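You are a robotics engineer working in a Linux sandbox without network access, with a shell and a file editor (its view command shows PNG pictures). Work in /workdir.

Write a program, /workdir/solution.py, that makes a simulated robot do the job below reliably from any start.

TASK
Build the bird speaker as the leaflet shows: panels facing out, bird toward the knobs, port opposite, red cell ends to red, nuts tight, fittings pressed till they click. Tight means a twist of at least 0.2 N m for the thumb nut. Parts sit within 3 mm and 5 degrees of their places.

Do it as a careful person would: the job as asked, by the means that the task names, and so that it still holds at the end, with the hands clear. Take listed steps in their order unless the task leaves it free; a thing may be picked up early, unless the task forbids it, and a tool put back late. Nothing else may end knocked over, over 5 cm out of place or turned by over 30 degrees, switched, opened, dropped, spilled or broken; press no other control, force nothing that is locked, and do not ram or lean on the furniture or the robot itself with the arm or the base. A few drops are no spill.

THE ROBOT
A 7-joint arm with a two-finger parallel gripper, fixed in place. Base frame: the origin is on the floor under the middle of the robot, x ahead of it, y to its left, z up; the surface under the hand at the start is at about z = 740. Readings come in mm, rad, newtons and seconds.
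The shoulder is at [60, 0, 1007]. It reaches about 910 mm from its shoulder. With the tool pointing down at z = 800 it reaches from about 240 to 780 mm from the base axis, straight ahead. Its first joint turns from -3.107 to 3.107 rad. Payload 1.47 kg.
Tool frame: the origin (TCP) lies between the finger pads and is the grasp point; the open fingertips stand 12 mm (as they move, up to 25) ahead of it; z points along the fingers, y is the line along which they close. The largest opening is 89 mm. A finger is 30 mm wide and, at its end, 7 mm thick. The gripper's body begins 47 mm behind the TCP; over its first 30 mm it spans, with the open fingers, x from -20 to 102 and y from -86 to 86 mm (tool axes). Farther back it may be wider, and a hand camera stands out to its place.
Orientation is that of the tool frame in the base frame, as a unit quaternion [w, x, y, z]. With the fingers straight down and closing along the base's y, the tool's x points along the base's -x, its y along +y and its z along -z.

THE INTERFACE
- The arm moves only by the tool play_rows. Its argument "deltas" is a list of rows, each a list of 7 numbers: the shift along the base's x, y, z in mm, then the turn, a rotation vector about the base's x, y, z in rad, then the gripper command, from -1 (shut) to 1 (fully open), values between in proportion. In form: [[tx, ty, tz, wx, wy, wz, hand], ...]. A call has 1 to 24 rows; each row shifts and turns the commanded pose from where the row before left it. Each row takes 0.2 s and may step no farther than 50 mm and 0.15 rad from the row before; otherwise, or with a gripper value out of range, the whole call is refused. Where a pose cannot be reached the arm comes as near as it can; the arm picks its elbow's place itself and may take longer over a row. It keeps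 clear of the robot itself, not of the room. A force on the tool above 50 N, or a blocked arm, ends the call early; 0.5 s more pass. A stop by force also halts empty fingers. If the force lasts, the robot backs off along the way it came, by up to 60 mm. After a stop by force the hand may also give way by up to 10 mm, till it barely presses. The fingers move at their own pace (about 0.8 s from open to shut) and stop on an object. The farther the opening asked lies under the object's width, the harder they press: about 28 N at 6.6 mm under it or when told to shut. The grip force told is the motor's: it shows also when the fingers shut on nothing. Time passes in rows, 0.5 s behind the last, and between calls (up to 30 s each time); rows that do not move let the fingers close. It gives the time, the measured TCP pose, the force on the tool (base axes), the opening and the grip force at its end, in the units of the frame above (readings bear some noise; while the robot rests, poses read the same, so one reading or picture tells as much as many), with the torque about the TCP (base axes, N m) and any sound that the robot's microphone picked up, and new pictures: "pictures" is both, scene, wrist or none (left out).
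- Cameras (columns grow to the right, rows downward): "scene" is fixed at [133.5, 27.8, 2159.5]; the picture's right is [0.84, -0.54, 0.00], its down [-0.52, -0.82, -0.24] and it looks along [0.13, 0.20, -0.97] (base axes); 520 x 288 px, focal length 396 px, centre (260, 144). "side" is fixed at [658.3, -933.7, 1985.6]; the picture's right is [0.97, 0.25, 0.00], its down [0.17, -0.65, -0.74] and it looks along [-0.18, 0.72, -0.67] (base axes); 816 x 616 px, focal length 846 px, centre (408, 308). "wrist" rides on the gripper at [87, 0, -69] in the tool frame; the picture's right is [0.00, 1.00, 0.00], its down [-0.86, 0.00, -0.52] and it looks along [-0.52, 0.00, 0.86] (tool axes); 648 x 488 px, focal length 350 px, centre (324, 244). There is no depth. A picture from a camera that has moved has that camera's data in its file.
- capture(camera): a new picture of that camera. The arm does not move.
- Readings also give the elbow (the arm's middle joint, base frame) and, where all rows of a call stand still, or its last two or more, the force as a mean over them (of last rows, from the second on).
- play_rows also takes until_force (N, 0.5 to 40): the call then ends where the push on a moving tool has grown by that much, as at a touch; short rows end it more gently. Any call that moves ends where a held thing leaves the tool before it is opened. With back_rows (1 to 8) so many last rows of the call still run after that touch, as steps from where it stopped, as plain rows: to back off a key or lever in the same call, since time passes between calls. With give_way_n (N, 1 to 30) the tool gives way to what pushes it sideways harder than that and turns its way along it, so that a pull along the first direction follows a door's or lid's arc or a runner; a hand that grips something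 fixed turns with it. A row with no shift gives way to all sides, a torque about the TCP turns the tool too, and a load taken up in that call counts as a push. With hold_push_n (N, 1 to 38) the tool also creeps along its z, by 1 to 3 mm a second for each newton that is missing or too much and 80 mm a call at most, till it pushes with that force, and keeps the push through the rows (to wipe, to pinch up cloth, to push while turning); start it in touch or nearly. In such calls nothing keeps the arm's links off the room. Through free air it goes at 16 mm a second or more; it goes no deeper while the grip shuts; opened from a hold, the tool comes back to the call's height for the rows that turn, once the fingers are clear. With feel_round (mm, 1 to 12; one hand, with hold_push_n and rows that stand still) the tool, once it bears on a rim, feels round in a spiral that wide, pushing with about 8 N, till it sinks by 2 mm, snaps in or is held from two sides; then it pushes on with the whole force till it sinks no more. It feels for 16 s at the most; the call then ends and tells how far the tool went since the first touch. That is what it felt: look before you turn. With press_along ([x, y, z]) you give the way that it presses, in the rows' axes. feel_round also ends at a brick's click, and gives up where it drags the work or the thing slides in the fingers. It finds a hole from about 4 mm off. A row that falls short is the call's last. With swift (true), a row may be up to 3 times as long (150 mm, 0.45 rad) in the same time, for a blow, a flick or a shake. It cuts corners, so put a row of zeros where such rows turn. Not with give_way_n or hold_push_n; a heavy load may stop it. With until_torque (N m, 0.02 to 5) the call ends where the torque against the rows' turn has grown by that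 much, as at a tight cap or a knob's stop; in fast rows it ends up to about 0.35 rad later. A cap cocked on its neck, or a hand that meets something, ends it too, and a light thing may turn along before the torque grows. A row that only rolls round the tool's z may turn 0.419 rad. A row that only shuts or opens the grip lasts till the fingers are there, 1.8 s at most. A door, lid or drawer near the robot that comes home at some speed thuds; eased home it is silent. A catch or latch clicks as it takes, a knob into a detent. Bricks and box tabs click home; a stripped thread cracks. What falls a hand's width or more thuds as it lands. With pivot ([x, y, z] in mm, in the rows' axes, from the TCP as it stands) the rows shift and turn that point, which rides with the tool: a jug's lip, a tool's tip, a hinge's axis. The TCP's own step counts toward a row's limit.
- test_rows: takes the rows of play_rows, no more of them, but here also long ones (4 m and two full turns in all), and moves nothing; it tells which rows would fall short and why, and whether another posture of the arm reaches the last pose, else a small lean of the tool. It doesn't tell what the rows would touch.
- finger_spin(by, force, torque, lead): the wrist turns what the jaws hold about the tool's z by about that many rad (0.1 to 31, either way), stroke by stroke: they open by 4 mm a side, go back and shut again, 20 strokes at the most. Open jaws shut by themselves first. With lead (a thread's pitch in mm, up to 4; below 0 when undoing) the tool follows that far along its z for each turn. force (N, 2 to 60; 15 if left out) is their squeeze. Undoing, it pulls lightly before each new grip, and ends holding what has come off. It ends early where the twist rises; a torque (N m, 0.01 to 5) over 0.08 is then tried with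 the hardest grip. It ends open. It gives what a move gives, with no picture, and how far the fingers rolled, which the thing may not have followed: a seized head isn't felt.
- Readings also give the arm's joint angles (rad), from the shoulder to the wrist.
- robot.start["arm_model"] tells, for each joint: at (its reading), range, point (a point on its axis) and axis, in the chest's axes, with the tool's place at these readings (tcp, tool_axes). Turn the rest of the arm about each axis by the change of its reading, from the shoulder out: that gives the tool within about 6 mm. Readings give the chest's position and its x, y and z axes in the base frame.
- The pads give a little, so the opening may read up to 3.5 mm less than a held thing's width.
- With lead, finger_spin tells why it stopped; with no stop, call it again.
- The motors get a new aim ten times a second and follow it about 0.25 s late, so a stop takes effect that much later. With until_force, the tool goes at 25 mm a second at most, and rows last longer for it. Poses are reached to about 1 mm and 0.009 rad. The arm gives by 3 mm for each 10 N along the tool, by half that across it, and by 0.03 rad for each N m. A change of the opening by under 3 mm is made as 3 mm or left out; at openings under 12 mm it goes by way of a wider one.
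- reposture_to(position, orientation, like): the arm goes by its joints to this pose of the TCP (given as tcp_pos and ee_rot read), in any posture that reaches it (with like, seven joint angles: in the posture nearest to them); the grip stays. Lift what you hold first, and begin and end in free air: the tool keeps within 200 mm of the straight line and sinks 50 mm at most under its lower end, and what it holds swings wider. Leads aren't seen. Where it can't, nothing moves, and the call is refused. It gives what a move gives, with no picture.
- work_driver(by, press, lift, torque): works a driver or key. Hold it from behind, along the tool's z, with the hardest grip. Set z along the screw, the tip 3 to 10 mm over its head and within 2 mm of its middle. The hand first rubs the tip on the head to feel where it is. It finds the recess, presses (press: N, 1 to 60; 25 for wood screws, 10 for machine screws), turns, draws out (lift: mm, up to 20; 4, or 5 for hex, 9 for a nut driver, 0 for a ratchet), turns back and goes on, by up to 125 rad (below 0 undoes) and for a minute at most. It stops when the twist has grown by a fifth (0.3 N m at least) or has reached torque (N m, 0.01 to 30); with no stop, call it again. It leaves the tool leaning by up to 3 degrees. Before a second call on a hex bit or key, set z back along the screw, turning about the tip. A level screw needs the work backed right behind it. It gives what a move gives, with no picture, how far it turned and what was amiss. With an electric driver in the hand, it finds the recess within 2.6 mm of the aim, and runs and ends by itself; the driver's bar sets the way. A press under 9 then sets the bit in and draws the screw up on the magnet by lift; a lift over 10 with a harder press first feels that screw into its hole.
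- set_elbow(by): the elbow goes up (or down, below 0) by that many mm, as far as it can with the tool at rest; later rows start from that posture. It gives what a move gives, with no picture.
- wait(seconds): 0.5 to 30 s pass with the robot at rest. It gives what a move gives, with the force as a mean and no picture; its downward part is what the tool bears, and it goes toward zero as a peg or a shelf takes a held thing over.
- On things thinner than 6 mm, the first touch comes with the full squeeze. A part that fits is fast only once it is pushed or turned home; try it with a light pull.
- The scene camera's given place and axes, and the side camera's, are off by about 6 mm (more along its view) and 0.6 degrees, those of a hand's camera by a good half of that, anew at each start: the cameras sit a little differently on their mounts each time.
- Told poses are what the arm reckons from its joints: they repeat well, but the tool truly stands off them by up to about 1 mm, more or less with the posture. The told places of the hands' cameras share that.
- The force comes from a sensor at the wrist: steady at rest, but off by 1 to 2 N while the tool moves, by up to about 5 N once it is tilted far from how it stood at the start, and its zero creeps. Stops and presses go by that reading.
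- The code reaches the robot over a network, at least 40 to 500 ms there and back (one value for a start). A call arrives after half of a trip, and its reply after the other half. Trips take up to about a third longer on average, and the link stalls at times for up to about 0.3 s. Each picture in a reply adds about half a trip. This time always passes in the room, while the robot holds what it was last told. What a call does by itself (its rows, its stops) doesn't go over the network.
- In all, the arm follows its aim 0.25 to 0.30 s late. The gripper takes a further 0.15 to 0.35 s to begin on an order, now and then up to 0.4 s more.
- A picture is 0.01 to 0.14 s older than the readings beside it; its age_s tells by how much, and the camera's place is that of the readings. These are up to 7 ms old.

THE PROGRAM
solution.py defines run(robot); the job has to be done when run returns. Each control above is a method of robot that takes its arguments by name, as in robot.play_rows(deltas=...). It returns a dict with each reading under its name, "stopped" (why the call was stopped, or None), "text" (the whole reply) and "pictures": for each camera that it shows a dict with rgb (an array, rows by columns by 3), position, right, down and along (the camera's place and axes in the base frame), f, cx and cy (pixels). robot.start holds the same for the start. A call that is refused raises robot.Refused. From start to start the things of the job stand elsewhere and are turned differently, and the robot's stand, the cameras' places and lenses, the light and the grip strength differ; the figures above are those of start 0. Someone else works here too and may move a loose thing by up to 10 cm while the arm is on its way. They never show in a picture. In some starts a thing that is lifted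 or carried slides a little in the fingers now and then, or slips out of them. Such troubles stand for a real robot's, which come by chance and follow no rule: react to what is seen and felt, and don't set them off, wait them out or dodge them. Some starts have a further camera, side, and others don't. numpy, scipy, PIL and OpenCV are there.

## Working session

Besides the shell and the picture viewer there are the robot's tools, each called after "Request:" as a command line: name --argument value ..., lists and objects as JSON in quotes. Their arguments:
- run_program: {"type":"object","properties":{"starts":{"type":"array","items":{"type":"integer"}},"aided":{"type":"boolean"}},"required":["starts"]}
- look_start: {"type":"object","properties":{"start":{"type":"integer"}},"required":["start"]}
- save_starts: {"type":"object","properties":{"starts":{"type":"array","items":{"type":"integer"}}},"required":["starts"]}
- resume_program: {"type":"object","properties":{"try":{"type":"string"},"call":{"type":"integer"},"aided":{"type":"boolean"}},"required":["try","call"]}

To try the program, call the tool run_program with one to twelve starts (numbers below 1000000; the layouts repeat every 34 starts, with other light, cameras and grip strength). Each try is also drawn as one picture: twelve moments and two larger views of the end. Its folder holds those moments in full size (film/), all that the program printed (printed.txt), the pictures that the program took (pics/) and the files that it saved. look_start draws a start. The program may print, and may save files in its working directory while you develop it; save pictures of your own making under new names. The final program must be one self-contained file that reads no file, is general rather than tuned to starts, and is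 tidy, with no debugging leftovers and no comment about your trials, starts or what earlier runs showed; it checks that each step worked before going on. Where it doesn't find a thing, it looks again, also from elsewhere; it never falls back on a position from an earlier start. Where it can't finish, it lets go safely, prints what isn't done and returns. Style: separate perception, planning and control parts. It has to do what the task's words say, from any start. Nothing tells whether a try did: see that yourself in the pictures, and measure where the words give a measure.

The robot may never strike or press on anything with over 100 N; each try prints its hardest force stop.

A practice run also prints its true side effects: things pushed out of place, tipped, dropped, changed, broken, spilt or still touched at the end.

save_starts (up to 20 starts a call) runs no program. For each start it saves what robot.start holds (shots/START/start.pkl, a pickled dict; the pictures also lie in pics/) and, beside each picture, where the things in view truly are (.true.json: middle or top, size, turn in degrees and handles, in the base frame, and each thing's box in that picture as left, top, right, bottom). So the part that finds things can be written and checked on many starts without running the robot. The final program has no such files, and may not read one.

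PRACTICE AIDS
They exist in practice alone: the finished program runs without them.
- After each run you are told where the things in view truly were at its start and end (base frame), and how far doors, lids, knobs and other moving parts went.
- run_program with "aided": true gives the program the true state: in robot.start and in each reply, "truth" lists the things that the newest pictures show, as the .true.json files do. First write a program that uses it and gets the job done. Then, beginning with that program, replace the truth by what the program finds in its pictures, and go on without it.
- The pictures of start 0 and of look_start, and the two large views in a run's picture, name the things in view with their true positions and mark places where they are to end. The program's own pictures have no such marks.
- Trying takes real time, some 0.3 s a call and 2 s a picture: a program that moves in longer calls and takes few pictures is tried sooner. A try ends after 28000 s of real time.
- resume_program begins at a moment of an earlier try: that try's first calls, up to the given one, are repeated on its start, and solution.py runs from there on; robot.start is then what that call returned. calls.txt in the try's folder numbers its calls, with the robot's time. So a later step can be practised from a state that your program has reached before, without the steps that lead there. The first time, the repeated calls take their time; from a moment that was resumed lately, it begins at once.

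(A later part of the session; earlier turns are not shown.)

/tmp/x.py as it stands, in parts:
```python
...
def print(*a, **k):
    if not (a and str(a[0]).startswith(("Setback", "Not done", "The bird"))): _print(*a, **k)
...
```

Request:
resume_program --try "042_start14" --call 315

```text
start 14: the program ran to its end; ended at 803 s after 3 calls; force stops 0; side effects: none; picture: runs/043_start14/film.png
truly, at the start (base frame, mm): speaker plinth middle [301.0, 482.0, 809.0], turned 116.0 degrees; corner post middle [-27.0, 681.0, 796.0], turned -44.0 degrees; corner post middle [16.0, 639.0, 796.0], turned 46.0 degrees; corner post middle [60.0, 672.0, 796.0], turned -88.0 degrees; corner post middle [103.0, 556.0, 796.0], turned -44.0 degrees; bird panel middle [64.0, 732.0, 793.0], turned -44.0 degrees; port panel middle [154.0, 653.0, 793.0], turned -44.0 degrees; rosette panel middle [126.0, 797.0, 793.0], turned -44.0 degrees; rosette panel middle [213.0, 714.0, 793.0], turned -44.0 degrees; top board middle [503.0, 362.0, 761.0], turned -41.0 degrees; small loudspeaker middle [614.0, 314.0, 764.0], turned -41.0 degrees; brass grille middle [566.0, 257.0, 752.0], turned -41.0 degrees; amplifier card middle [396.0, 306.0, 771.0], turned -41.0 degrees; battery cell middle [469.0, 263.0, 755.0], turned -41.0 degrees; wooden knob middle [526.0, 202.0, 754.0], turned -41.0 degrees; battery cell middle [446.0, 237.0, 755.0], turned -41.0 degrees
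truly, at the end (base frame, mm): speaker plinth middle [301.0, 482.0, 809.0], turned 116.0 degrees; corner post middle [-27.0, 681.0, 796.0], turned -44.0 degrees; corner post middle [306.0, 547.0, 814.0], turned -149.0 degrees; corner post middle [60.0, 672.0, 796.0], turned -88.0 degrees; corner post middle [355.0, 446.0, 809.0], turned 116.0 degrees; bird panel middle [63.0, 731.0, 793.0], turned -44.0 degrees; port panel middle [154.0, 652.0, 793.0], turned -44.0 degrees; rosette panel middle [126.0, 796.0, 793.0], turned -44.0 degrees; rosette panel middle [212.0, 713.0, 793.0], turned -44.0 degrees; top board middle [503.0, 362.0, 761.0], turned -41.0 degrees; small loudspeaker middle [613.0, 314.0, 764.0], turned -41.0 degrees; brass grille middle [566.0, 257.0, 752.0], turned -41.0 degrees; amplifier card middle [309.0, 486.0, 778.0], turned 103.0 degrees; battery cell middle [253.0, 458.0, 776.0], turned 116.0 degrees; wooden knob middle [526.0, 202.0, 754.0], turned -41.0 degrees; battery cell middle [281.0, 472.0, 776.0], turned 116.0 degrees
start 799.0 [-25.0, 689.2, 996.0] [1.723, 1.045, -0.211, 0.375, 0.22, 1.679, 0.901] [29.1, 278.0, 1108.9] None
300 800.5 [-25.2, 689.2, 996.3] [1.728, 1.018, -0.206, 0.424, 0.211, 1.656, 0.899] [27.0, 274.9, 1117.0] None

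300 801.7 [-25.1, 689.2, 996.3] [1.728, 1.019, -0.206, 0.424, 0.211, 1.656, 0.899] [27.0, 274.9, 1117.0] None

100 803.0 [-25.1, 689.2, 996.3] [1.728, 1.019, -0.206, 0.424, 0.211, 1.656, 0.899] [27.0, 274.9, 1117.0] None
```

```bash
cd /workdir; cat > solution.py <<'E'
import numpy as np
def run(robot):
    def say(n,r): print(n,r["t"],r["tcp_pos"],r["joint angles"],r["elbow"],r["stopped"])
    r=robot.start
    for like in ([-1.026,0.574,2.173,1.909,-0.466,1.578,0.424],[-1.6,-0.3,2.6,1.9,0.2,1.5,0.4]):
        try: r=robot.reposture_to(position=r["tcp_pos"],orientation=r["ee_rot"],like=like); say("rep",r)
        except robot.Refused as e: print("refused",e)
        for by in (300,300):
            try: r=robot.set_elbow(by=by); say(by,r)
            except robot.Refused as e: print("refused",e)
    # swivel by lowering the elbow
    r=robot.play_rows(deltas=[[-4.4,5.4,-5,0,0,0,1]]*20); say("move",r)
    for by in (-150,-150,300,300):
        r=robot.set_elbow(by=by); say(by,r)
E
```

```text
(no output)
```

Request:
resume_program --try "042_start14" --call 3

```text
start 14: the program ran to its end; ended at 33 s after 11 calls; force stops 0; side effects: none; picture: runs/044_start14/film.png
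truly, at the start (base frame, mm): speaker plinth middle [301.0, 482.0, 809.0], turned 116.0 degrees; corner post middle [-27.0, 681.0, 796.0], turned -44.0 degrees; corner post middle [16.0, 639.0, 796.0], turned 46.0 degrees; corner post middle [60.0, 672.0, 796.0], turned -88.0 degrees; corner post middle [103.0, 556.0, 796.0], turned -44.0 degrees; bird panel middle [64.0, 732.0, 793.0], turned -44.0 degrees; port panel middle [154.0, 653.0, 793.0], turned -44.0 degrees; rosette panel middle [126.0, 797.0, 793.0], turned -44.0 degrees; rosette panel middle [213.0, 714.0, 793.0], turned -44.0 degrees; top board middle [503.0, 362.0, 761.0], turned -41.0 degrees; small loudspeaker middle [614.0, 314.0, 764.0], turned -41.0 degrees; brass grille middle [566.0, 257.0, 752.0], turned -41.0 degrees; amplifier card middle [396.0, 306.0, 771.0], turned -41.0 degrees; battery cell middle [469.0, 263.0, 755.0], turned -41.0 degrees; wooden knob middle [526.0, 202.0, 754.0], turned -41.0 degrees; battery cell middle [446.0, 237.0, 755.0], turned -41.0 degrees
truly, at the end (base frame, mm): speaker plinth middle [301.0, 482.0, 809.0], turned 116.0 degrees; corner post middle [-27.0, 681.0, 796.0], turned -44.0 degrees; corner post middle [16.0, 639.0, 796.0], turned 46.0 degrees; corner post middle [60.0, 672.0, 796.0], turned -88.0 degrees; corner post middle [103.0, 556.0, 796.0], turned -44.0 degrees; bird panel middle [64.0, 732.0, 793.0], turned -44.0 degrees; port panel middle [154.0, 653.0, 793.0], turned -44.0 degrees; rosette panel middle [126.0, 797.0, 793.0], turned -44.0 degrees; rosette panel middle [213.0, 714.0, 793.0], turned -44.0 degrees; top board middle [503.0, 362.0, 761.0], turned -41.0 degrees; small loudspeaker middle [614.0, 314.0, 764.0], turned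 -41.0 degrees; brass grille middle [566.0, 257.0, 752.0], turned -41.0 degrees; amplifier card middle [396.0, 306.0, 771.0], turned -41.0 degrees; battery cell middle [469.0, 263.0, 755.0], turned -41.0 degrees; wooden knob middle [526.0, 202.0, 754.0], turned -41.0 degrees; battery cell middle [446.0, 237.0, 755.0], turned -41.0 degrees
rep 12.4 [341.6, 290.6, 1100.6] [-1.0, 0.574, 2.161, 1.885, -0.469, 1.599, 0.424] [168.9, -89.9, 1269.1] None
300 14.0 [341.5, 290.6, 1099.7] [-1.421, 0.354, 2.395, 1.908, -0.241, 1.504, 0.216] [105.0, -60.0, 1295.1] None
300 15.5 [341.6, 290.3, 1100.2] [-1.655, 0.298, 2.569, 1.909, -0.162, 1.489, 0.143] [84.9, -46.1, 1299.8] None
rep 16.9 [341.6, 290.3, 1100.4] [-1.587, 0.312, 2.517, 1.909, -0.183, 1.491, 0.164] [90.0, -50.0, 1299.2] None
300 18.6 [341.3, 290.6, 1100.4] [-2.155, 0.246, 2.986, 1.913, -0.042, 1.475, 0.033] [55.0, -22.3, 1304.1] None
300 19.8 [341.4, 290.4, 1100.7] [-2.154, 0.246, 2.985, 1.913, -0.044, 1.475, 0.035] [55.0, -22.3, 1304.1] None
move 24.8 [253.4, 398.5, 1000.4] [-1.466, 0.124, 2.613, 2.059, -0.07, 1.192, 0.37] [84.8, 11.9, 1302.9] None
-150 27.4 [253.8, 398.2, 999.9] [-0.213, 1.143, 1.979, 1.97, -1.009, 1.744, 1.093] [322.0, -7.0, 1148.0] None
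-150 29.1 [253.5, 398.2, 1000.3] [0.161, 1.703, 2.328, 1.922, -1.414, 2.323, 1.29] [345.0, 85.0, 1004.0] None
300 31.7 [253.7, 398.1, 999.6] [-0.955, 0.202, 2.147, 2.058, -0.185, 1.206, 0.461] [114.0, -0.1, 1300.1] None
300 33.0 [253.5, 398.3, 1000.2] [-0.951, 0.204, 2.145, 2.058, -0.187, 1.208, 0.463] [114.0, -0.1, 1300.1] None
```

```bash
cd /workdir; grep -E "^(109|315|372) " runs/042_start14/replies.txt | sed -e "s/\[('.*//; s/| chest position.*//" | cut -c1-420; cat > solution.py <<'E'
import numpy as np
def run(robot):
    def say(n,r): print(n,r["t"],r["tcp_pos"],r["joint angles"],r["elbow"],r["stopped"])
    r=robot.start
    for like in ([-1.026,0.574,2.173,1.909,-0.466,1.578,0.424],[0.8,-0.3,0,2.1,0,1.35,0],[-1.086, 0.527, 2.199, 1.913, -0.424, 1.557, 0.389],None,[0.8,-0.3,0,2.1,0,1.35,0],[-0.6,0.25,1.5,1.9,-0.2,1.5,0.2],[0.8,-0.3,0,2.1,0,1.35,0]):
        if like is None:
            r=robot.set_elbow(by=300); r=robot.set_elbow(by=300); say("elbow",r); continue
        try: r=robot.reposture_to(position=r["tcp_pos"],orientation=r["ee_rot"],like=like); say("rep",r)
        except robot.Refused as e: print("refused",e)
E
```

```text
109 play_rows {} 18 rows [  44.28 -189.31  154.88   -0.53    0.76    0.3 ] hand -1.00 -> t: 374.4 | tcp_pos: [339.3, 289.3, 1097.2] | ee_rot: [-0.001, 0.921, 0.391, 0.0] | force: [-0.1, 0.2, -0.6] | moment: [-0.03, -0.03, 0.02] | width: 59.9 | grip_force: 27.9 | joint angles: [-0.78, 0.808, 2.136, 1.883, -0.665, 1.724, 0.609] | elbow: [228.0, -104.0, 1230.0] | joints allow a turn about the tool's z of: [2.793, -4.189
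315 play_rows {} 6 rows [ 18.04 -22.22   0.    -0.     0.    -0.58] hand -1.00 -> t: 811.0 | tcp_pos: [341.0, 289.7, 1095.6] | ee_rot: [-0.001, 0.921, 0.39, 0.002] | force: [0.2, 0.2, -0.4] | moment: [-0.05, 0.0, 0.01] | width: 25.9 | grip_force: 27.9 | joint angles: [-1.026, 0.574, 2.173, 1.909, -0.466, 1.578, 0.424] | elbow: [166.9, -92.0, 1269.1] | joints allow a turn about the tool's z of: [2.967, -4.014] 
372 play_rows {} 6 rows [ 18.16 -22.14   0.    -0.     0.    -0.58] hand -1.00 -> t: 937.2 | tcp_pos: [340.7, 290.7, 1095.8] | ee_rot: [0.001, 0.921, 0.39, 0.002] | force: [-0.1, 0.0, -0.2] | moment: [-0.01, -0.05, 0.01] | width: 25.9 | grip_force: 28.0 | joint angles: [-1.086, 0.527, 2.199, 1.913, -0.424, 1.557, 0.389] | elbow: [154.0, -87.2, 1276.0] | joints allow a turn about the tool's z of: [2.967, -4.014] 
```

Request:
resume_program --try "042_start14" --call 3

```text
start 14: the program ran to its end; ended at 31 s after 8 calls; force stops 0; side effects: none; picture: runs/045_start14/film.png
truly, at the start (base frame, mm): speaker plinth middle [301.0, 482.0, 809.0], turned 116.0 degrees; corner post middle [-27.0, 681.0, 796.0], turned -44.0 degrees; corner post middle [16.0, 639.0, 796.0], turned 46.0 degrees; corner post middle [60.0, 672.0, 796.0], turned -88.0 degrees; corner post middle [103.0, 556.0, 796.0], turned -44.0 degrees; bird panel middle [64.0, 732.0, 793.0], turned -44.0 degrees; port panel middle [154.0, 653.0, 793.0], turned -44.0 degrees; rosette panel middle [126.0, 797.0, 793.0], turned -44.0 degrees; rosette panel middle [213.0, 714.0, 793.0], turned -44.0 degrees; top board middle [503.0, 362.0, 761.0], turned -41.0 degrees; small loudspeaker middle [614.0, 314.0, 764.0], turned -41.0 degrees; brass grille middle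 [566.0, 257.0, 752.0], turned -41.0 degrees; amplifier card middle [396.0, 306.0, 771.0], turned -41.0 degrees; battery cell middle [469.0, 263.0, 755.0], turned -41.0 degrees; wooden knob middle [526.0, 202.0, 754.0], turned -41.0 degrees; battery cell middle [446.0, 237.0, 755.0], turned -41.0 degrees
truly, at the end (base frame, mm): speaker plinth middle [301.0, 482.0, 809.0], turned 116.0 degrees; corner post middle [-27.0, 681.0, 796.0], turned -44.0 degrees; corner post middle [16.0, 639.0, 796.0], turned 46.0 degrees; corner post middle [60.0, 672.0, 796.0], turned -88.0 degrees; corner post middle [103.0, 556.0, 796.0], turned -44.0 degrees; bird panel middle [64.0, 732.0, 793.0], turned -44.0 degrees; port panel middle [154.0, 653.0, 793.0], turned -44.0 degrees; rosette panel middle [126.0, 797.0, 793.0], turned -44.0 degrees; rosette panel middle [213.0, 714.0, 793.0], turned -44.0 degrees; top board middle [503.0, 362.0, 761.0], turned -41.0 degrees; small loudspeaker middle [614.0, 314.0, 764.0], turned -41.0 degrees; brass grille middle [566.0, 257.0, 752.0], turned -41.0 degrees; amplifier card middle [396.0, 306.0, 771.0], turned -41.0 degrees; battery cell middle [469.0, 263.0, 755.0], turned -41.0 degrees; wooden knob middle [526.0, 202.0, 754.0], turned -41.0 degrees; battery cell middle [446.0, 237.0, 755.0], turned -41.0 degrees
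rep 12.4 [341.6, 290.6, 1100.6] [-1.0, 0.574, 2.161, 1.885, -0.469, 1.599, 0.424] [168.9, -89.9, 1269.1] None
rep 15.9 [341.3, 290.9, 1100.6] [0.78, -0.239, 0.019, 1.908, 0.003, 1.478, -0.005] [46.1, -12.2, 1304.0] None
rep 19.5 [341.0, 291.5, 1100.9] [-1.044, 0.527, 2.173, 1.88, -0.428, 1.588, 0.391] [159.0, -83.0, 1275.0] None
elbow 22.5 [341.6, 290.9, 1100.6] [-1.658, 0.29, 2.573, 1.901, -0.157, 1.496, 0.143] [85.0, -44.0, 1300.0] None
rep 26.7 [341.4, 290.5, 1100.5] [0.775, -0.237, 0.024, 1.906, 0.003, 1.482, -0.005] [45.9, -12.1, 1304.0] None
rep 29.0 [341.6, 290.3, 1100.7] [-0.223, -0.387, 0.824, 1.897, 0.274, 1.524, -0.257] [-7.0, 55.0, 1292.0] None
rep 31.3 [341.9, 290.3, 1100.9] [0.771, -0.237, 0.026, 1.904, 0.002, 1.484, -0.003] [46.0, -11.0, 1304.1] None
```

```bash
cd /workdir; grep -h reposture_to runs/0[2-4]*/replies.txt | grep -o "width: [0-9.]* | grip_force: [0-9.]*" | awk '{print ($5>10)?"holding":"empty"}' | sort | uniq -c; for d in runs/04[12]_*; do python3 - $d <<'E'
import sys
n=[int(l.split()[0]) for l in open(sys.argv[1]+'/replies.txt')]
m=sorted(set(range(1,n[-1]))-set(n))
if m: print(sys.argv[1],m[:12])
E
done; cat > solution.py <<'E'
import numpy as np
def run(robot):
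    def say(n,r): print(n,r["t"],r["tcp_pos"],r["joint angles"],r["width"],r["stopped"])
    r=robot.start; say("s",r)
    r=robot.play_rows(deltas=[[0,0,20,0,0,0,-1]]*10); say("up",r)
    j=r["joint angles"]
    for like in ([j[0]-1.7,0.574,2.173,1.909,-0.466,1.578,j[6]],j):
        try: r=robot.reposture_to(position=r["tcp_pos"],orientation=r["ee_rot"],like=like); say("rep",r)
        except robot.Refused as e: print("refused",e)
E
grep -E "^2[0-9] grip" runs/042_start14/log.txt
```

```text
     77 empty
      3 holding
runs/041_start14 [383]
runs/042_start14 [110, 316, 373]
24 grip 18.10 27.80 [0.6 2.  0.1] [0.1 0.0 -0.5 | -0 0 -4]
```

Request:
resume_program --try "042_start14" --call 25

```text
start 14: the program ran to its end; ended at 119 s after 3 calls; force stops 0; side effects: spk cell0 is still touched; picture: runs/046_start14/film.png
truly, at the start (base frame, mm): speaker plinth middle [301.0, 482.0, 809.0], turned 116.0 degrees; corner post middle [-27.0, 681.0, 796.0], turned -44.0 degrees; corner post middle [16.0, 639.0, 796.0], turned 46.0 degrees; corner post middle [60.0, 672.0, 796.0], turned -88.0 degrees; corner post middle [103.0, 556.0, 796.0], turned -44.0 degrees; bird panel middle [64.0, 732.0, 793.0], turned -44.0 degrees; port panel middle [154.0, 653.0, 793.0], turned -44.0 degrees; rosette panel middle [126.0, 797.0, 793.0], turned -44.0 degrees; rosette panel middle [213.0, 714.0, 793.0], turned -44.0 degrees; top board middle [503.0, 362.0, 761.0], turned -41.0 degrees; small loudspeaker middle [614.0, 314.0, 764.0], turned -41.0 degrees; brass grille middle [566.0, 257.0, 752.0], turned -41.0 degrees; amplifier card middle [396.0, 306.0, 771.0], turned -41.0 degrees; battery cell middle [469.0, 263.0, 755.0], turned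 -41.0 degrees; wooden knob middle [526.0, 202.0, 754.0], turned -41.0 degrees; battery cell middle [446.0, 237.0, 755.0], turned -41.0 degrees
truly, at the end (base frame, mm): speaker plinth middle [301.0, 482.0, 809.0], turned 116.0 degrees; corner post middle [-27.0, 681.0, 796.0], turned -44.0 degrees; corner post middle [16.0, 639.0, 796.0], turned 46.0 degrees; corner post middle [60.0, 672.0, 796.0], turned -88.0 degrees; corner post middle [103.0, 556.0, 796.0], turned -44.0 degrees; bird panel middle [64.0, 732.0, 793.0], turned -44.0 degrees; port panel middle [154.0, 653.0, 793.0], turned -44.0 degrees; rosette panel middle [126.0, 797.0, 793.0], turned -44.0 degrees; rosette panel middle [213.0, 714.0, 793.0], turned -44.0 degrees; top board middle [503.0, 362.0, 761.0], turned -41.0 degrees; small loudspeaker middle [613.0, 314.0, 764.0], turned -41.0 degrees; brass grille middle [566.0, 257.0, 752.0], turned -41.0 degrees; amplifier card middle [396.0, 306.0, 771.0], turned -41.0 degrees; battery cell middle [467.0, 260.0, 967.0], turned -42.0 degrees; wooden knob middle [526.0, 202.0, 754.0], turned -41.0 degrees; battery cell middle [446.0, 237.0, 755.0], turned -41.0 degrees
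s 111.8 [465.4, 260.4, 785.0] [1.147, 0.396, -0.576, 2.183, 0.344, 0.649, 1.047] 18.1 None
up 114.8 [465.8, 260.5, 985.1] [1.208, 0.038, -0.646, 1.953, 0.023, 1.157, 1.272] 18.1 None
rep 118.7 [465.5, 260.4, 985.2] [-0.801, 0.599, 1.653, 1.915, -0.62, 1.335, 1.758] 18.1 None
refused it found no way there; nothing moved
```

```bash
cd /workdir; cat > solution.py <<'E'
import numpy as np
def run(robot):
    def say(n,r): print(n,r["tcp_pos"],r["joint angles"],r["stopped"])
    r=robot.start
    r=robot.play_rows(deltas=[[-6.2,1.5,15.7,0,0,0,-1]]*20); say("up",r)
    j=np.array(r["joint angles"]); up=np.array([0.8,-0.3,0,2.1,0,1.35,j[6]])
    for sw in (np.array([-1.026,0.574,2.173,1.909,-0.466,1.578,j[6]+.4]),np.array([-2.1,0.25,2.9,1.909,0,1.5,j[6]])):
      for like in (up+.5*(sw-up),sw,up,None):
        if like is None:
            for k in (1/3,1/2,1):
                j=np.array(r["joint angles"])
                try: r=robot.reposture_to(position=r["tcp_pos"],orientation=r["ee_rot"],like=list(j+k*(up-j))); say("stage",r)
                except robot.Refused as e: print("refused",e)
            continue
        try: r=robot.reposture_to(position=r["tcp_pos"],orientation=r["ee_rot"],like=list(like)); say("rep",r)
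        except robot.Refused as e: print("refused",e)
E
```

```text
(no output)
```

Request:
resume_program --try "042_start14" --call 25

```text
start 14: the program ran to its end; ended at 135 s after 13 calls; force stops 0; side effects: spk cell0 is still touched; picture: runs/047_start14/film.png
truly, at the start (base frame, mm): speaker plinth middle [301.0, 482.0, 809.0], turned 116.0 degrees; corner post middle [-27.0, 681.0, 796.0], turned -44.0 degrees; corner post middle [16.0, 639.0, 796.0], turned 46.0 degrees; corner post middle [60.0, 672.0, 796.0], turned -88.0 degrees; corner post middle [103.0, 556.0, 796.0], turned -44.0 degrees; bird panel middle [64.0, 732.0, 793.0], turned -44.0 degrees; port panel middle [154.0, 653.0, 793.0], turned -44.0 degrees; rosette panel middle [126.0, 797.0, 793.0], turned -44.0 degrees; rosette panel middle [213.0, 714.0, 793.0], turned -44.0 degrees; top board middle [503.0, 362.0, 761.0], turned -41.0 degrees; small loudspeaker middle [614.0, 314.0, 764.0], turned -41.0 degrees; brass grille middle [566.0, 257.0, 752.0], turned -41.0 degrees; amplifier card middle [396.0, 306.0, 771.0], turned -41.0 degrees; battery cell middle [469.0, 263.0, 755.0], turned -41.0 degrees; wooden knob middle [526.0, 202.0, 754.0], turned -41.0 degrees; battery cell middle [446.0, 237.0, 755.0], turned -41.0 degrees
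truly, at the end (base frame, mm): speaker plinth middle [301.0, 482.0, 809.0], turned 116.0 degrees; corner post middle [-27.0, 681.0, 796.0], turned -44.0 degrees; corner post middle [16.0, 639.0, 796.0], turned 46.0 degrees; corner post middle [60.0, 672.0, 796.0], turned -88.0 degrees; corner post middle [103.0, 556.0, 796.0], turned -44.0 degrees; bird panel middle [64.0, 732.0, 793.0], turned -44.0 degrees; port panel middle [154.0, 653.0, 793.0], turned -44.0 degrees; rosette panel middle [126.0, 797.0, 793.0], turned -44.0 degrees; rosette panel middle [213.0, 714.0, 793.0], turned -44.0 degrees; top board middle [503.0, 362.0, 761.0], turned -41.0 degrees; small loudspeaker middle [613.0, 314.0, 764.0], turned -41.0 degrees; brass grille middle [566.0, 257.0, 752.0], turned -41.0 degrees; amplifier card middle [396.0, 306.0, 771.0], turned -41.0 degrees; battery cell middle [342.0, 291.0, 1083.0], turned -41.0 degrees; wooden knob middle [526.0, 202.0, 754.0], turned -41.0 degrees; battery cell middle [446.0, 237.0, 755.0], turned -41.0 degrees
up [341.3, 290.9, 1099.5] [1.428, -0.29, -0.524, 1.915, -0.148, 1.482, 1.656] None
rep [341.2, 290.9, 1099.4] [0.01, -0.326, 0.654, 1.916, 0.194, 1.487, 1.342] None
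refused it found no way there; nothing moved
rep [341.6, 290.7, 1098.7] [0.675, -0.25, 0.108, 1.923, 0.026, 1.463, 1.497] None
stage [341.4, 290.8, 1099.0] [0.674, -0.25, 0.11, 1.923, 0.028, 1.463, 1.496] None
stage [341.4, 290.8, 1099.0] [0.674, -0.25, 0.11, 1.923, 0.028, 1.463, 1.496] None
stage [341.4, 290.8, 1099.0] [0.674, -0.25, 0.11, 1.923, 0.028, 1.463, 1.496] None
rep [341.6, 290.6, 1098.6] [-0.454, -0.525, 0.944, 1.904, 0.421, 1.56, 1.136] None
refused it found no way there; nothing moved
rep [342.0, 290.5, 1098.5] [0.677, -0.251, 0.106, 1.925, 0.026, 1.459, 1.494] None
stage [341.8, 290.5, 1098.4] [0.674, -0.251, 0.108, 1.925, 0.028, 1.459, 1.492] None
stage [341.9, 290.6, 1098.5] [0.674, -0.251, 0.108, 1.925, 0.028, 1.459, 1.492] None
stage [341.9, 290.6, 1098.5] [0.674, -0.251, 0.108, 1.925, 0.028, 1.459, 1.492] None
```

```bash
cd /workdir; cat src/a_geometry.py; sed -n 1,12p src/c_fit.py
```

```text
import functools
import itertools
import re
from dataclasses import dataclass, field, replace

import cv2
import numpy as np
from scipy.spatial import ConvexHull, cKDTree
from scipy.spatial.transform import Rotation

# =============================================================================
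# Geometry: poses are 4 x 4 matrices, lengths are mm and angles are rad
# =============================================================================

X, Y, Z = np.eye(3)


def pose(at=(0, 0, 0), turn=(0, 0, 0)):
    matrix = np.eye(4)
    matrix[:3, :3] = cv2.Rodrigues(np.array(turn, float))[0]
    matrix[:3, 3] = at
    return matrix


def flat(x, y, z, yaw=0.0):
    return pose((x, y, z), (0, 0, yaw))


def shifted(frame, by):
    return pose(by) @ frame


def turned(frame, yaw):
    """The frame turned about the vertical through its origin."""
    return flat(*frame[:3, 3], yaw) @ shifted(frame, -frame[:3, 3])


def turns(frame, yaws):
    return [turned(frame, yaw) for yaw in yaws]


def either_way(frame):
    return [frame, frame @ flat(0, 0, 0, np.pi)]


def upright(frame):
    return flat(*frame[:3, 3], yaw_of(frame))


def inverse(frame):
    return np.linalg.inv(frame)


def carry(frame, points):
    return np.asarray(points, float) @ frame[:3, :3].T + frame[:3, 3]


def turn_of(frame):
    return Rotation.from_matrix(frame[:3, :3]).as_rotvec()


def twist_of(frame):
    return np.r_[frame[:3, 3], turn_of(frame)]


def yaw_of(frame):
    return np.arctan2(frame[1, 0], frame[0, 0])


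def tilt_of(frame):
    return np.arccos(np.clip(frame[2, 2], -1, 1))


def wrap(angle):
    return (angle + np.pi) % (2 * np.pi) - np.pi


def norm(vectors):
    return np.linalg.norm(vectors, axis=-1)


def unit(vectors):
    return vectors / np.maximum(norm(vectors), 1e-9)[..., None]


def distance(a, b):
    return norm(a[:3, 3] - b[:3, 3])


def angle_between(a, b):
    return norm(turn_of(inverse(a) @ b))


def around(frame, things, radius):
    """Those pairs of a shape and its pose that lie within the radius of a frame."""
    return [(shape, place) for shape, place in things if distance(place, frame) < radius]


class Shape:
    """A rigid thing: the edges that show in pictures, and convex solids that hide and block."""

    def __init__(self, spacing=2.5):
        self.spacing = spacing
        self.points = np.zeros((0, 3))
        self.tangents = np.zeros((0, 3))
        self.tubes = []
        self.solids = []
        self.pieces = []

    def _along(self, a, b):
        count = max(2, round(norm(b - a) / self.spacing + 0.013))
        margin = min(0.3, 1.0 / norm(b - a))
        points = a + np.linspace(margin, 1 - margin, count)[:, None] * (b - a)
        return points, np.tile(unit(b - a), (count, 1))

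    def _add_edge(self, points, tangents):
        self.points = np.vstack([self.points, points])
        self.tangents = np.vstack([self.tangents, tangents])

    def line(self, a, b):
        self._add_edge(*self._along(np.array(a, float), np.array(b, float)))
        return self

    def outline(self, corners, z):
        for a, b in zip(corners, np.roll(corners, -1, axis=0)):
            self.line((*a, z), (*b, z))
        return self

    def rectangle(self, x, y, z):
        return self.outline([(x[0], y[0]), (x[1], y[0]), (x[1], y[1]), (x[0], y[1])], z)

    def ring(self, centre, radius, frame=np.eye(4)):
        count = max(12, round(2 * np.pi * radius / self.spacing))
        angle = np.arange(count) * 2 * np.pi / count
        spokes = np.c_[np.cos(angle), np.sin(angle), np.zeros(count)]
        self._add_edge(carry(frame, centre + radius * spokes), np.cross(Z, spokes) @ frame[:3, :3].T)
        return self

    def _add_solid(self, normals, offsets, skin, frame):
        normals = normals @ frame[:3, :3].T
        self.solids.append(np.c_[normals, offsets + normals @ frame[:3, 3]])
        self.pieces.append(carry(frame, skin))

    def block(self, x, y, z, frame=np.eye(4)):
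        """A box that hides and blocks, but adds no edges."""
        ticks = [np.linspace(*span, 2 + int((span[1] - span[0]) / 9)) for span in (x, y, z)]
        grid = np.stack(np.meshgrid(*ticks), -1).reshape(-1, 3)
        low, high = np.array([x, y, z], float).T
        skin = grid[((grid == low) | (grid == high)).any(axis=1)]
        self._add_solid(np.vstack([np.eye(3), -np.eye(3)]), np.r_[high, -low], skin, frame)
        return self

    def hull(self, skin):
        """The convex solid round some points; it adds no edges."""
        planes = np.unique(ConvexHull(skin).equations.round(6), axis=0)
        self._add_solid(planes[:, :3], -planes[:, 3], np.array(skin), np.eye(4))
        return self

    def box(self, x, y, z, foot=False):
        self.block(x, y, z).rectangle(x, y, z[1])
        if foot:
            self.rectangle(x, y, z[0])
        for corner in itertools.product(x, y):
            self.line((*corner, z[0]), (*corner, z[1]))
        return self

    def cylinder(self, centre, radius, z, frame=np.eye(4), rims=(1,), sides=True):
        """A cylinder along the frame's z; rims names the ends whose edges show."""
        angle = np.arange(16) * np.pi / 8
        spokes = np.c_[np.cos(angle), np.sin(angle), np.zeros(16)]
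        middle = np.r_[centre, 0.0]
        levels = np.linspace(*z, 2 + int((z[1] - z[0]) / 6))
        skin = np.vstack([middle + radius * spokes[::1 if radius > 8 else 4] + h * Z for h in levels])
        offsets = np.r_[spokes @ middle + 0.98 * radius, z[1], -z[0]]
        self._add_solid(np.vstack([spokes, Z, -Z]), offsets, skin, frame)
        for end in rims:
            self.ring(middle + z[end] * Z, radius, frame)
        if sides:
            self.tubes.append((*carry(frame, [middle + z[0] * Z, middle + z[1] * Z]), radius))
        return self

    def add(self, other, frame):
        self._add_edge(carry(frame, other.points), other.tangents @ frame[:3, :3].T)
        self.tubes += [(carry(frame, a), carry(frame, b), radius) for a, b, radius in other.tubes]
        for planes, piece in zip(other.solids, other.pieces):
            self._add_solid(planes[:, :3], planes[:, 3], piece, frame)
        return self

    def edges_from(self, eye):
        """Edge points and their directions, with the outlines of cylinders as seen from the eye."""
        points, tangents = [self.points], [self.tangents]
        for a, b, radius in self.tubes:
            axis = unit(b - a)
            toward = eye - a - axis * ((eye - a) @ axis)
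            cosine = min(radius / max(norm(toward), 1e-6), 1.0)
            for side in (-1, 1):
                spoke = cosine * unit(toward) + side * np.sqrt(1 - cosine ** 2) * np.cross(axis, unit(toward))
                on_line, along = self._along(a + radius * spoke, b + radius * spoke)
                points.append(on_line)
                tangents.append(along)
        return np.vstack(points), np.vstack(tangents)

    def skin(self):
        return np.vstack(self.pieces)

    def bounds(self):
        return self.skin.min(axis=0), self.skin.max(axis=0)

    def _planes(self):
        planes = np.vstack(self.solids)
        return planes[:, :3], planes[:, 3], np.cumsum([0] + [len(s) for s in self.solids[:-1]])

    def hides(self, eye, points, margin):
        """Which of the points lie behind the solids, grown by the margin, as seen from the eye."""
        normals, offsets, starts = self._planes
        room = offsets + margin - normals @ eye
        rate = (points - eye) @ normals.T
        crossing = room / np.where(np.abs(rate) < 1e-9, 1e-9, rate)
        enters = np.maximum.reduceat(np.where(rate < -1e-9, crossing, 0.0), starts, axis=1)
        leaves = np.minimum.reduceat(np.where(rate < -1e-9, 1.0, crossing), starts, axis=1)
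        return (enters < np.minimum(leaves, 1.0)).any(axis=1)

    def gap_to(self, points):
        """A lower bound of each point's distance from the solids; below 0 inside."""
        normals, offsets, starts = self._planes
        return np.maximum.reduceat(points @ normals.T - offsets, starts, axis=1).min(axis=1)

    def least_gap(self, points, limit):
        """The smallest of these distances, if it lies under the limit."""
        low, high = self.bounds
        close = points[((points > low - limit) & (points < high + limit)).all(axis=1)]
        return min(self.gap_to(close).min(), limit) if len(close) else limit


def gap_between(shape, frame, obstacles, limit=12.0):
    for other, place in obstacles:
        relative = inverse(place) @ frame
        limit = other.least_gap(carry(relative, shape.skin), limit)
        limit = shape.least_gap(carry(inverse(relative), other.skin), limit)
    return limit


# =============================================================================
# Perception: fitting shapes to pictures
# =============================================================================


def camera_pose(picture):
    told = np.eye(4)
    told[:3] = np.column_stack([picture[key] for key in ("right", "down", "along", "position")])
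    return pose(told[:3, 3], turn_of(told))
```

```bash
cd /workdir; cat src/d_search.py; cat dev/ed.py
```

```text
# =============================================================================
# Perception: finding things
# =============================================================================

PLAIN_BACK = 0.022  # a panel's back shows less relief than this
UPRIGHT = 0.3       # a part that leans less is taken as it stands


def halo(points, width):
    """Points that ring the given ones round, at their top and at their foot."""
    angle = spaced(24)
    spokes = np.c_[np.cos(angle), np.sin(angle)]
    hull = cv2.convexHull((points[:, None, :2] + width * spokes).reshape(-1, 2).astype(np.float32))[:, 0]
    hull = np.vstack([hull, hull[:1]])
    run = np.r_[0, np.cumsum(norm(np.diff(hull, axis=0)))]
    ring = np.column_stack([np.interp(angle / (2 * np.pi) * run[-1], run, line) for line in hull.T])
    return np.vstack([np.c_[ring, np.full(len(ring), z)] for z in (points[:, 2].max(), points[:, 2].min())])


def colour_share(views, maps, points):
    """How well sets of points show a colour, over all the views that see them."""
    found, seen = 0.0, 0.1 * points.shape[-2]
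    for view, likeness in zip(views, maps):
        values = view.lookup(np.dstack([likeness * view.clear, view.clear]), points).sum(axis=-2)
        found, seen = found + values[..., 0], seen + values[..., 1]
    return found / seen


def colour_guesses(views, kind, rest, near, radius):
    """Poses at which the kind, resting so, has its colours and its surroundings don't; the best first."""
    size = norm(carry(rest, kind.shape.skin)[:, :2]).max()
    step = np.clip(size / 14, 3, 10)
    paint = [([view.likeness(colour) for view in views], carry(rest, points)) for colour, points in kind.paint]
    anchor = paint[0][1][0] * (1, 1, 0)
    ticks = np.arange(-radius, radius, step)
    grid = np.stack(np.meshgrid(ticks, ticks, [0.0]), -1).reshape(-1, 3)
    grid = grid[norm(grid) < radius] + (near[0], near[1], 0) + anchor
    grid = grid[colour_share(views, paint[0][0], (grid + paint[0][1][0] - anchor)[:, None]) > 0.3]
    repeats = kind.symmetry * kind.guises if abs(rest[2, 2]) > 0.99 else 1
    yaws = np.arange(0, 2 * np.pi / repeats, step / size) if repeats else [0.0]
    ring = halo(carry(rest, kind.shape.skin), 1.5 * step)
    guesses = []
    for yaw in yaws:
        turn = flat(0, 0, 0, yaw)
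        origins = grid - carry(turn, anchor)
        origins = origins[colour_share(views, paint[0][0], origins[:, None] + carry(turn, paint[0][1][1::5])) > 0.4]
        inside = [colour_share(views, maps, origins[:, None] + carry(turn, points)) for maps, points in paint]
        outside = colour_share(views, paint[0][0], origins[:, None] + carry(turn, ring))
        scores = np.prod(inside, axis=0) ** (1 / len(paint)) - 0.8 * outside
        guesses.append(np.c_[scores, origins[:, :2], np.full(len(scores), yaw)])
    guesses = np.vstack(guesses)
    guesses = guesses[guesses[:, 0] > 0.2]
    while len(guesses):
        score, x, y, yaw = guesses[np.argmax(guesses[:, 0])]
        yield score, flat(x, y, 0, yaw) @ rest
        guesses = guesses[norm(guesses[:, 1:3] - (x, y)) > 0.7 * size]


def edge_share(views, shape, frame, others, shifts=np.zeros((1, 3)), expected=0):
    """How well the shape's edge points, or the expected number of them, meet edges in the views; for each of the shifts."""
    met, count = np.zeros(len(shifts)), 0
    for view in views:
        points, tangents = visible_edges(view, shape, frame, others)
        stride, count = 1 + len(points) // 150, count + len(points)
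        points, tangents = points[::stride], tangents[::stride]
        right, down = edge_normals(view, frame, points, tangents)[2].T
        grain = view.lookup(view.grain, shifts[:, None] + carry(frame, points))
        met += stride * (grain[..., 0] @ (right ** 2 - down ** 2) + grain[..., 1] @ (2 * right * down))
    return met / (max(count, expected) + 5)


def edge_guesses(views, shape, frames, others, radius=12.0, step=2.0):
    """Poses near those of a series at which the shape's edges show; the best first."""
    ticks = np.arange(-radius, radius + 0.1, step)
    shifts = np.stack(np.meshgrid(ticks, ticks, [0.0]), -1).reshape(-1, 3)
    shares = np.array([edge_share(views, shape, frame, others, shifts) for frame in frames])
    best = shares.max(axis=1)
    peaks = np.flatnonzero((best >= np.roll(best, 1)) & (best >= np.roll(best, -1)))
    return [shifted(frames[peak], shifts[np.argmax(shares[peak])]) for peak in peaks[np.argsort(-best[peaks])]]


def fit_resting(views, kind, guess, others, shift, turn):
    """Fits a thing that rests as in the guess, but may be off by so much."""
    spread = [shift, shift, 0.3, kind.leans[0] + 1e-4, kind.leans[1] + 1e-4, turn if kind.symmetry else 1e-4]
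    return fit_shape(views, kind.shape, guess, spread, others, reach=max(0.7 * shift, 3))


def guise_shares(views, kind, frame, others):
    """How well each of the look-alike turns of a thing agrees with the views."""
    return np.array([edge_share(views, kind.telltale, frame @ flat(0, 0, 0, yaw), others)[0] for yaw in spaced(kind.guises)])


def overlaps(shape, frame, others):
    return any(np.mean(other.gap_to(carry(inverse(place) @ frame, shape.skin)) < 0.5) > 0.2
               for other, place in around(frame, others, 300))


def find(views, kind, rest, near, radius, count=1, others=()):
    """Up to so many things of a kind within the radius, each with its certainty; the most certain first."""
    found = []
    for score, guess in itertools.islice(colour_guesses(views, kind, rest, near, radius), count + 3):
        if overlaps(kind.shape, guess, others):
            continue
        close = around(guess, others, 250)
        starts = edge_guesses(views, kind.shape, turns(guess, spaced(48)), close)[:2] if kind.guises > 1 else [guess]
        fit = max((fit_resting(views, kind, start, close, 5 + kind.radius / 20, 0.1) for start in starts),
                  key=lambda fit: fit.support)
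        if kind.guises > 1:
            yaw = spaced(kind.guises)[np.argmax(guise_shares(views, kind, fit.frame, close))]
            fit = fit_resting(views, kind, fit.frame @ flat(0, 0, 0, yaw), close, 1.0, 0.03)
        found.append((score * fit.support, fit.frame))
    chosen = []
    for certainty, frame in sorted(found, key=lambda entry: -entry[0]):
        if not overlaps(kind.shape, frame, [(kind.shape, place) for _, place in chosen]):
            chosen.append((certainty, frame))
    return chosen[:count]


def reach_for(views, frame, shift):
    """How many pixels to search for edges that may be off by so many mm."""
    return max(0.7 * shift * np.mean([view.focal / distance(view.camera, frame) for view in views]), 3)


def fit_loose(views, kind, guess, others, shift=2.0, turn=0.04):
    """Fits a part that may lie anyhow."""
    return fit_shape(views, kind.shape, guess, [shift] * 3 + [turn] * 3, others, reach_for(views, guess, shift), pose(kind.fall.middle))


def fit_lying(views, kind, guess, others):
    """Fits a part that lies still on a level floor."""
    pivot = inverse(guess) @ pose(carry(guess, kind.fall.middle))
    for shift, turn in ((6, 0.2), (2, 0.05)):
        fit = fit_shape(views, kind.shape, guess, [shift, shift, 0.4, 0.02, 0.02, turn], others, reach_for(views, guess, shift), pivot)
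        guess = fit.frame
    return fit


def polish(views, kind, fit, others):
    """Starts anew from poses round a fit, whose edges may have caught on the wrong ones."""
    middle = pose(kind.fall.middle)
    nudges = [nudge for way in (X, Y, Z, -X, -Y, -Z) for nudge in (pose(3.5 * way), pose(turn=0.14 * way))]
    nudges += about(Z, *spaced(kind.guises)[1:])
    for _ in range(4):
        fits = [fit_loose(views, kind, fit.frame @ middle @ nudge @ inverse(middle), others, 3, 0.12) for nudge in nudges]
        best = max(fits, key=lambda fit: fit.support)
        if best.support < fit.support + 0.01:
            break
        fit = best
    return fit


def mark_evidence(views, kind, frame):
    """Above 0 if the views show the mark on a part's one end, below 0 if they should and don't."""
    if kind.fall.mark is None:
        return 0.0
    *sets, least = kind.fall.mark
    evidence = []
    for view in views:
        eye = carry(inverse(frame), view.eye)
        if abs(unit(eye)[2]) > 0.3 and not kind.shape.hides(eye, sets[0][:1], 0).any() and view.sees(carry(frame, sets[0])).all():
            first, second = (view.sample(view.tones, view.project(carry(frame, points))[None])[0].mean(axis=0) for points in sets)
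            evidence.append(norm(first - second) - least)
    return np.mean(evidence) if evidence else 0.0


def end_for_end(kind, frame):
    middle = pose(kind.fall.middle)
    return frame @ middle @ DOWNWARD @ inverse(middle)


def levelled(kind, frame):
    """A round part's pose, turned about its own axis so that its y lies level."""
    if kind is CELL:
        return frame @ pose(turn=-np.arctan2(frame[2, 1], frame[2, 2]) * X)
    if kind.symmetry or abs(frame[2, 2]) > np.cos(UPRIGHT):
        return frame
    return frame @ flat(0, 0, 0, np.arctan2(-frame[2, 1], -frame[2, 0]))


def fallen_guesses(views, kind, ways, floors, near, radius, others):
    """Poses at which a part shows its colours, lying in one of these ways; the best first."""
    anyhow, guesses = replace(kind, paint=kind.fall.paint, guises=1), []
    for turn, floor in itertools.product(ways, floors):
        found = itertools.islice(colour_guesses(views, anyhow, kind.lying(turn, floor), near, radius), 8)
        guesses += itertools.islice((entry for entry in found if not overlaps(kind.shape, entry[1], others)), 2)
    return [guess for _, guess in sorted(guesses, key=lambda entry: -entry[0])]


def fit_fallen(views, kind, guess, others):
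    close = around(guess, others, 350)
    fit = fit_loose(views, kind, fit_loose(views, kind, guess, close, 6, 0.25).frame, close, 3, 0.12)
    if kind.fall.mark:
        frame = max(fit.frame, end_for_end(kind, fit.frame), key=lambda frame: mark_evidence(views, kind, frame))
        fit = fit_loose(views, kind, frame, close)
    return fit


def relief_of(view, frame, shift=(0, 0)):
    """The lightness round the middle of a panel's face, by angle and radius."""
    radius, angle = np.meshgrid(np.arange(4.0, 35, 2), spaced(96))
    disc = np.dstack([shift[0] + radius * np.cos(angle), np.full(radius.shape, -5.5), shift[1] + 47 + radius * np.sin(angle)])
    return np.log(view.sample(view.smooth, view.project(carry(frame, disc))).mean(axis=2) + 8)


def read_panel(view, frame):
    """How much relief the near side of a panel shows, and which one it is."""
    readings = []
    for shift in itertools.product(range(-4, 5), range(-8, 9)):
        light = relief_of(view, frame, shift)
        waves = np.square(np.abs(np.fft.rfft(light[:, 4:], axis=0)) / len(light)).mean(axis=1)
        readings.append((np.sqrt(waves[3:].sum()), np.median(light[:, 11:]) - np.median(light[:, :7]),
                         (waves[8] + waves[16]) / waves[3:].sum()))
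    relief, dark_middle, eightfold = np.transpose(readings)
    note("panel", relief.min(), dark_middle.max(), eightfold.max())
    if dark_middle.max() > 0.5:
        return dark_middle.max(), "port"
    return relief.min(), "rosette" if eightfold.max() > 0.27 else "bird"


def carving(view, frame):
    """Where a panel's face shows edges, as a picture at one pixel to the millimetre."""
    x, z = np.meshgrid(np.arange(-42.0, 43), np.arange(5.0, 90))
    light = np.log(view.sample(view.smooth, view.project(carry(frame, np.dstack([x, np.full(x.shape, -8.0), z])))).mean(axis=2) + 8)
    return cv2.GaussianBlur(np.sqrt(np.hypot(*np.gradient(light))), (0, 0), 1.5)


def same_carving(first, second):
    return cv2.matchTemplate(first, second[6:-6, 6:-6], cv2.TM_CCOEFF_NORMED).max()
def sub(f,a,b,c=1):
    f='/workdir/src/'+[x for x in __import__('os').listdir('/workdir/src') if x.startswith(f+'_')][0]
    s=open(f).read(); assert a in s,(f,a); assert c==0 or s.count(a)==1,(f,s.count(a),a); open(f,'w').write(s.replace(a,b))
def cut(f,a,b,new):
    f='/workdir/src/'+[x for x in __import__('os').listdir('/workdir/src') if x.startswith(f+'_')][0]
    s=open(f).read(); i=s.index(a); j=s.index(b,i+1) if b else len(s); open(f,'w').write(s[:i]+new+s[j:])
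```

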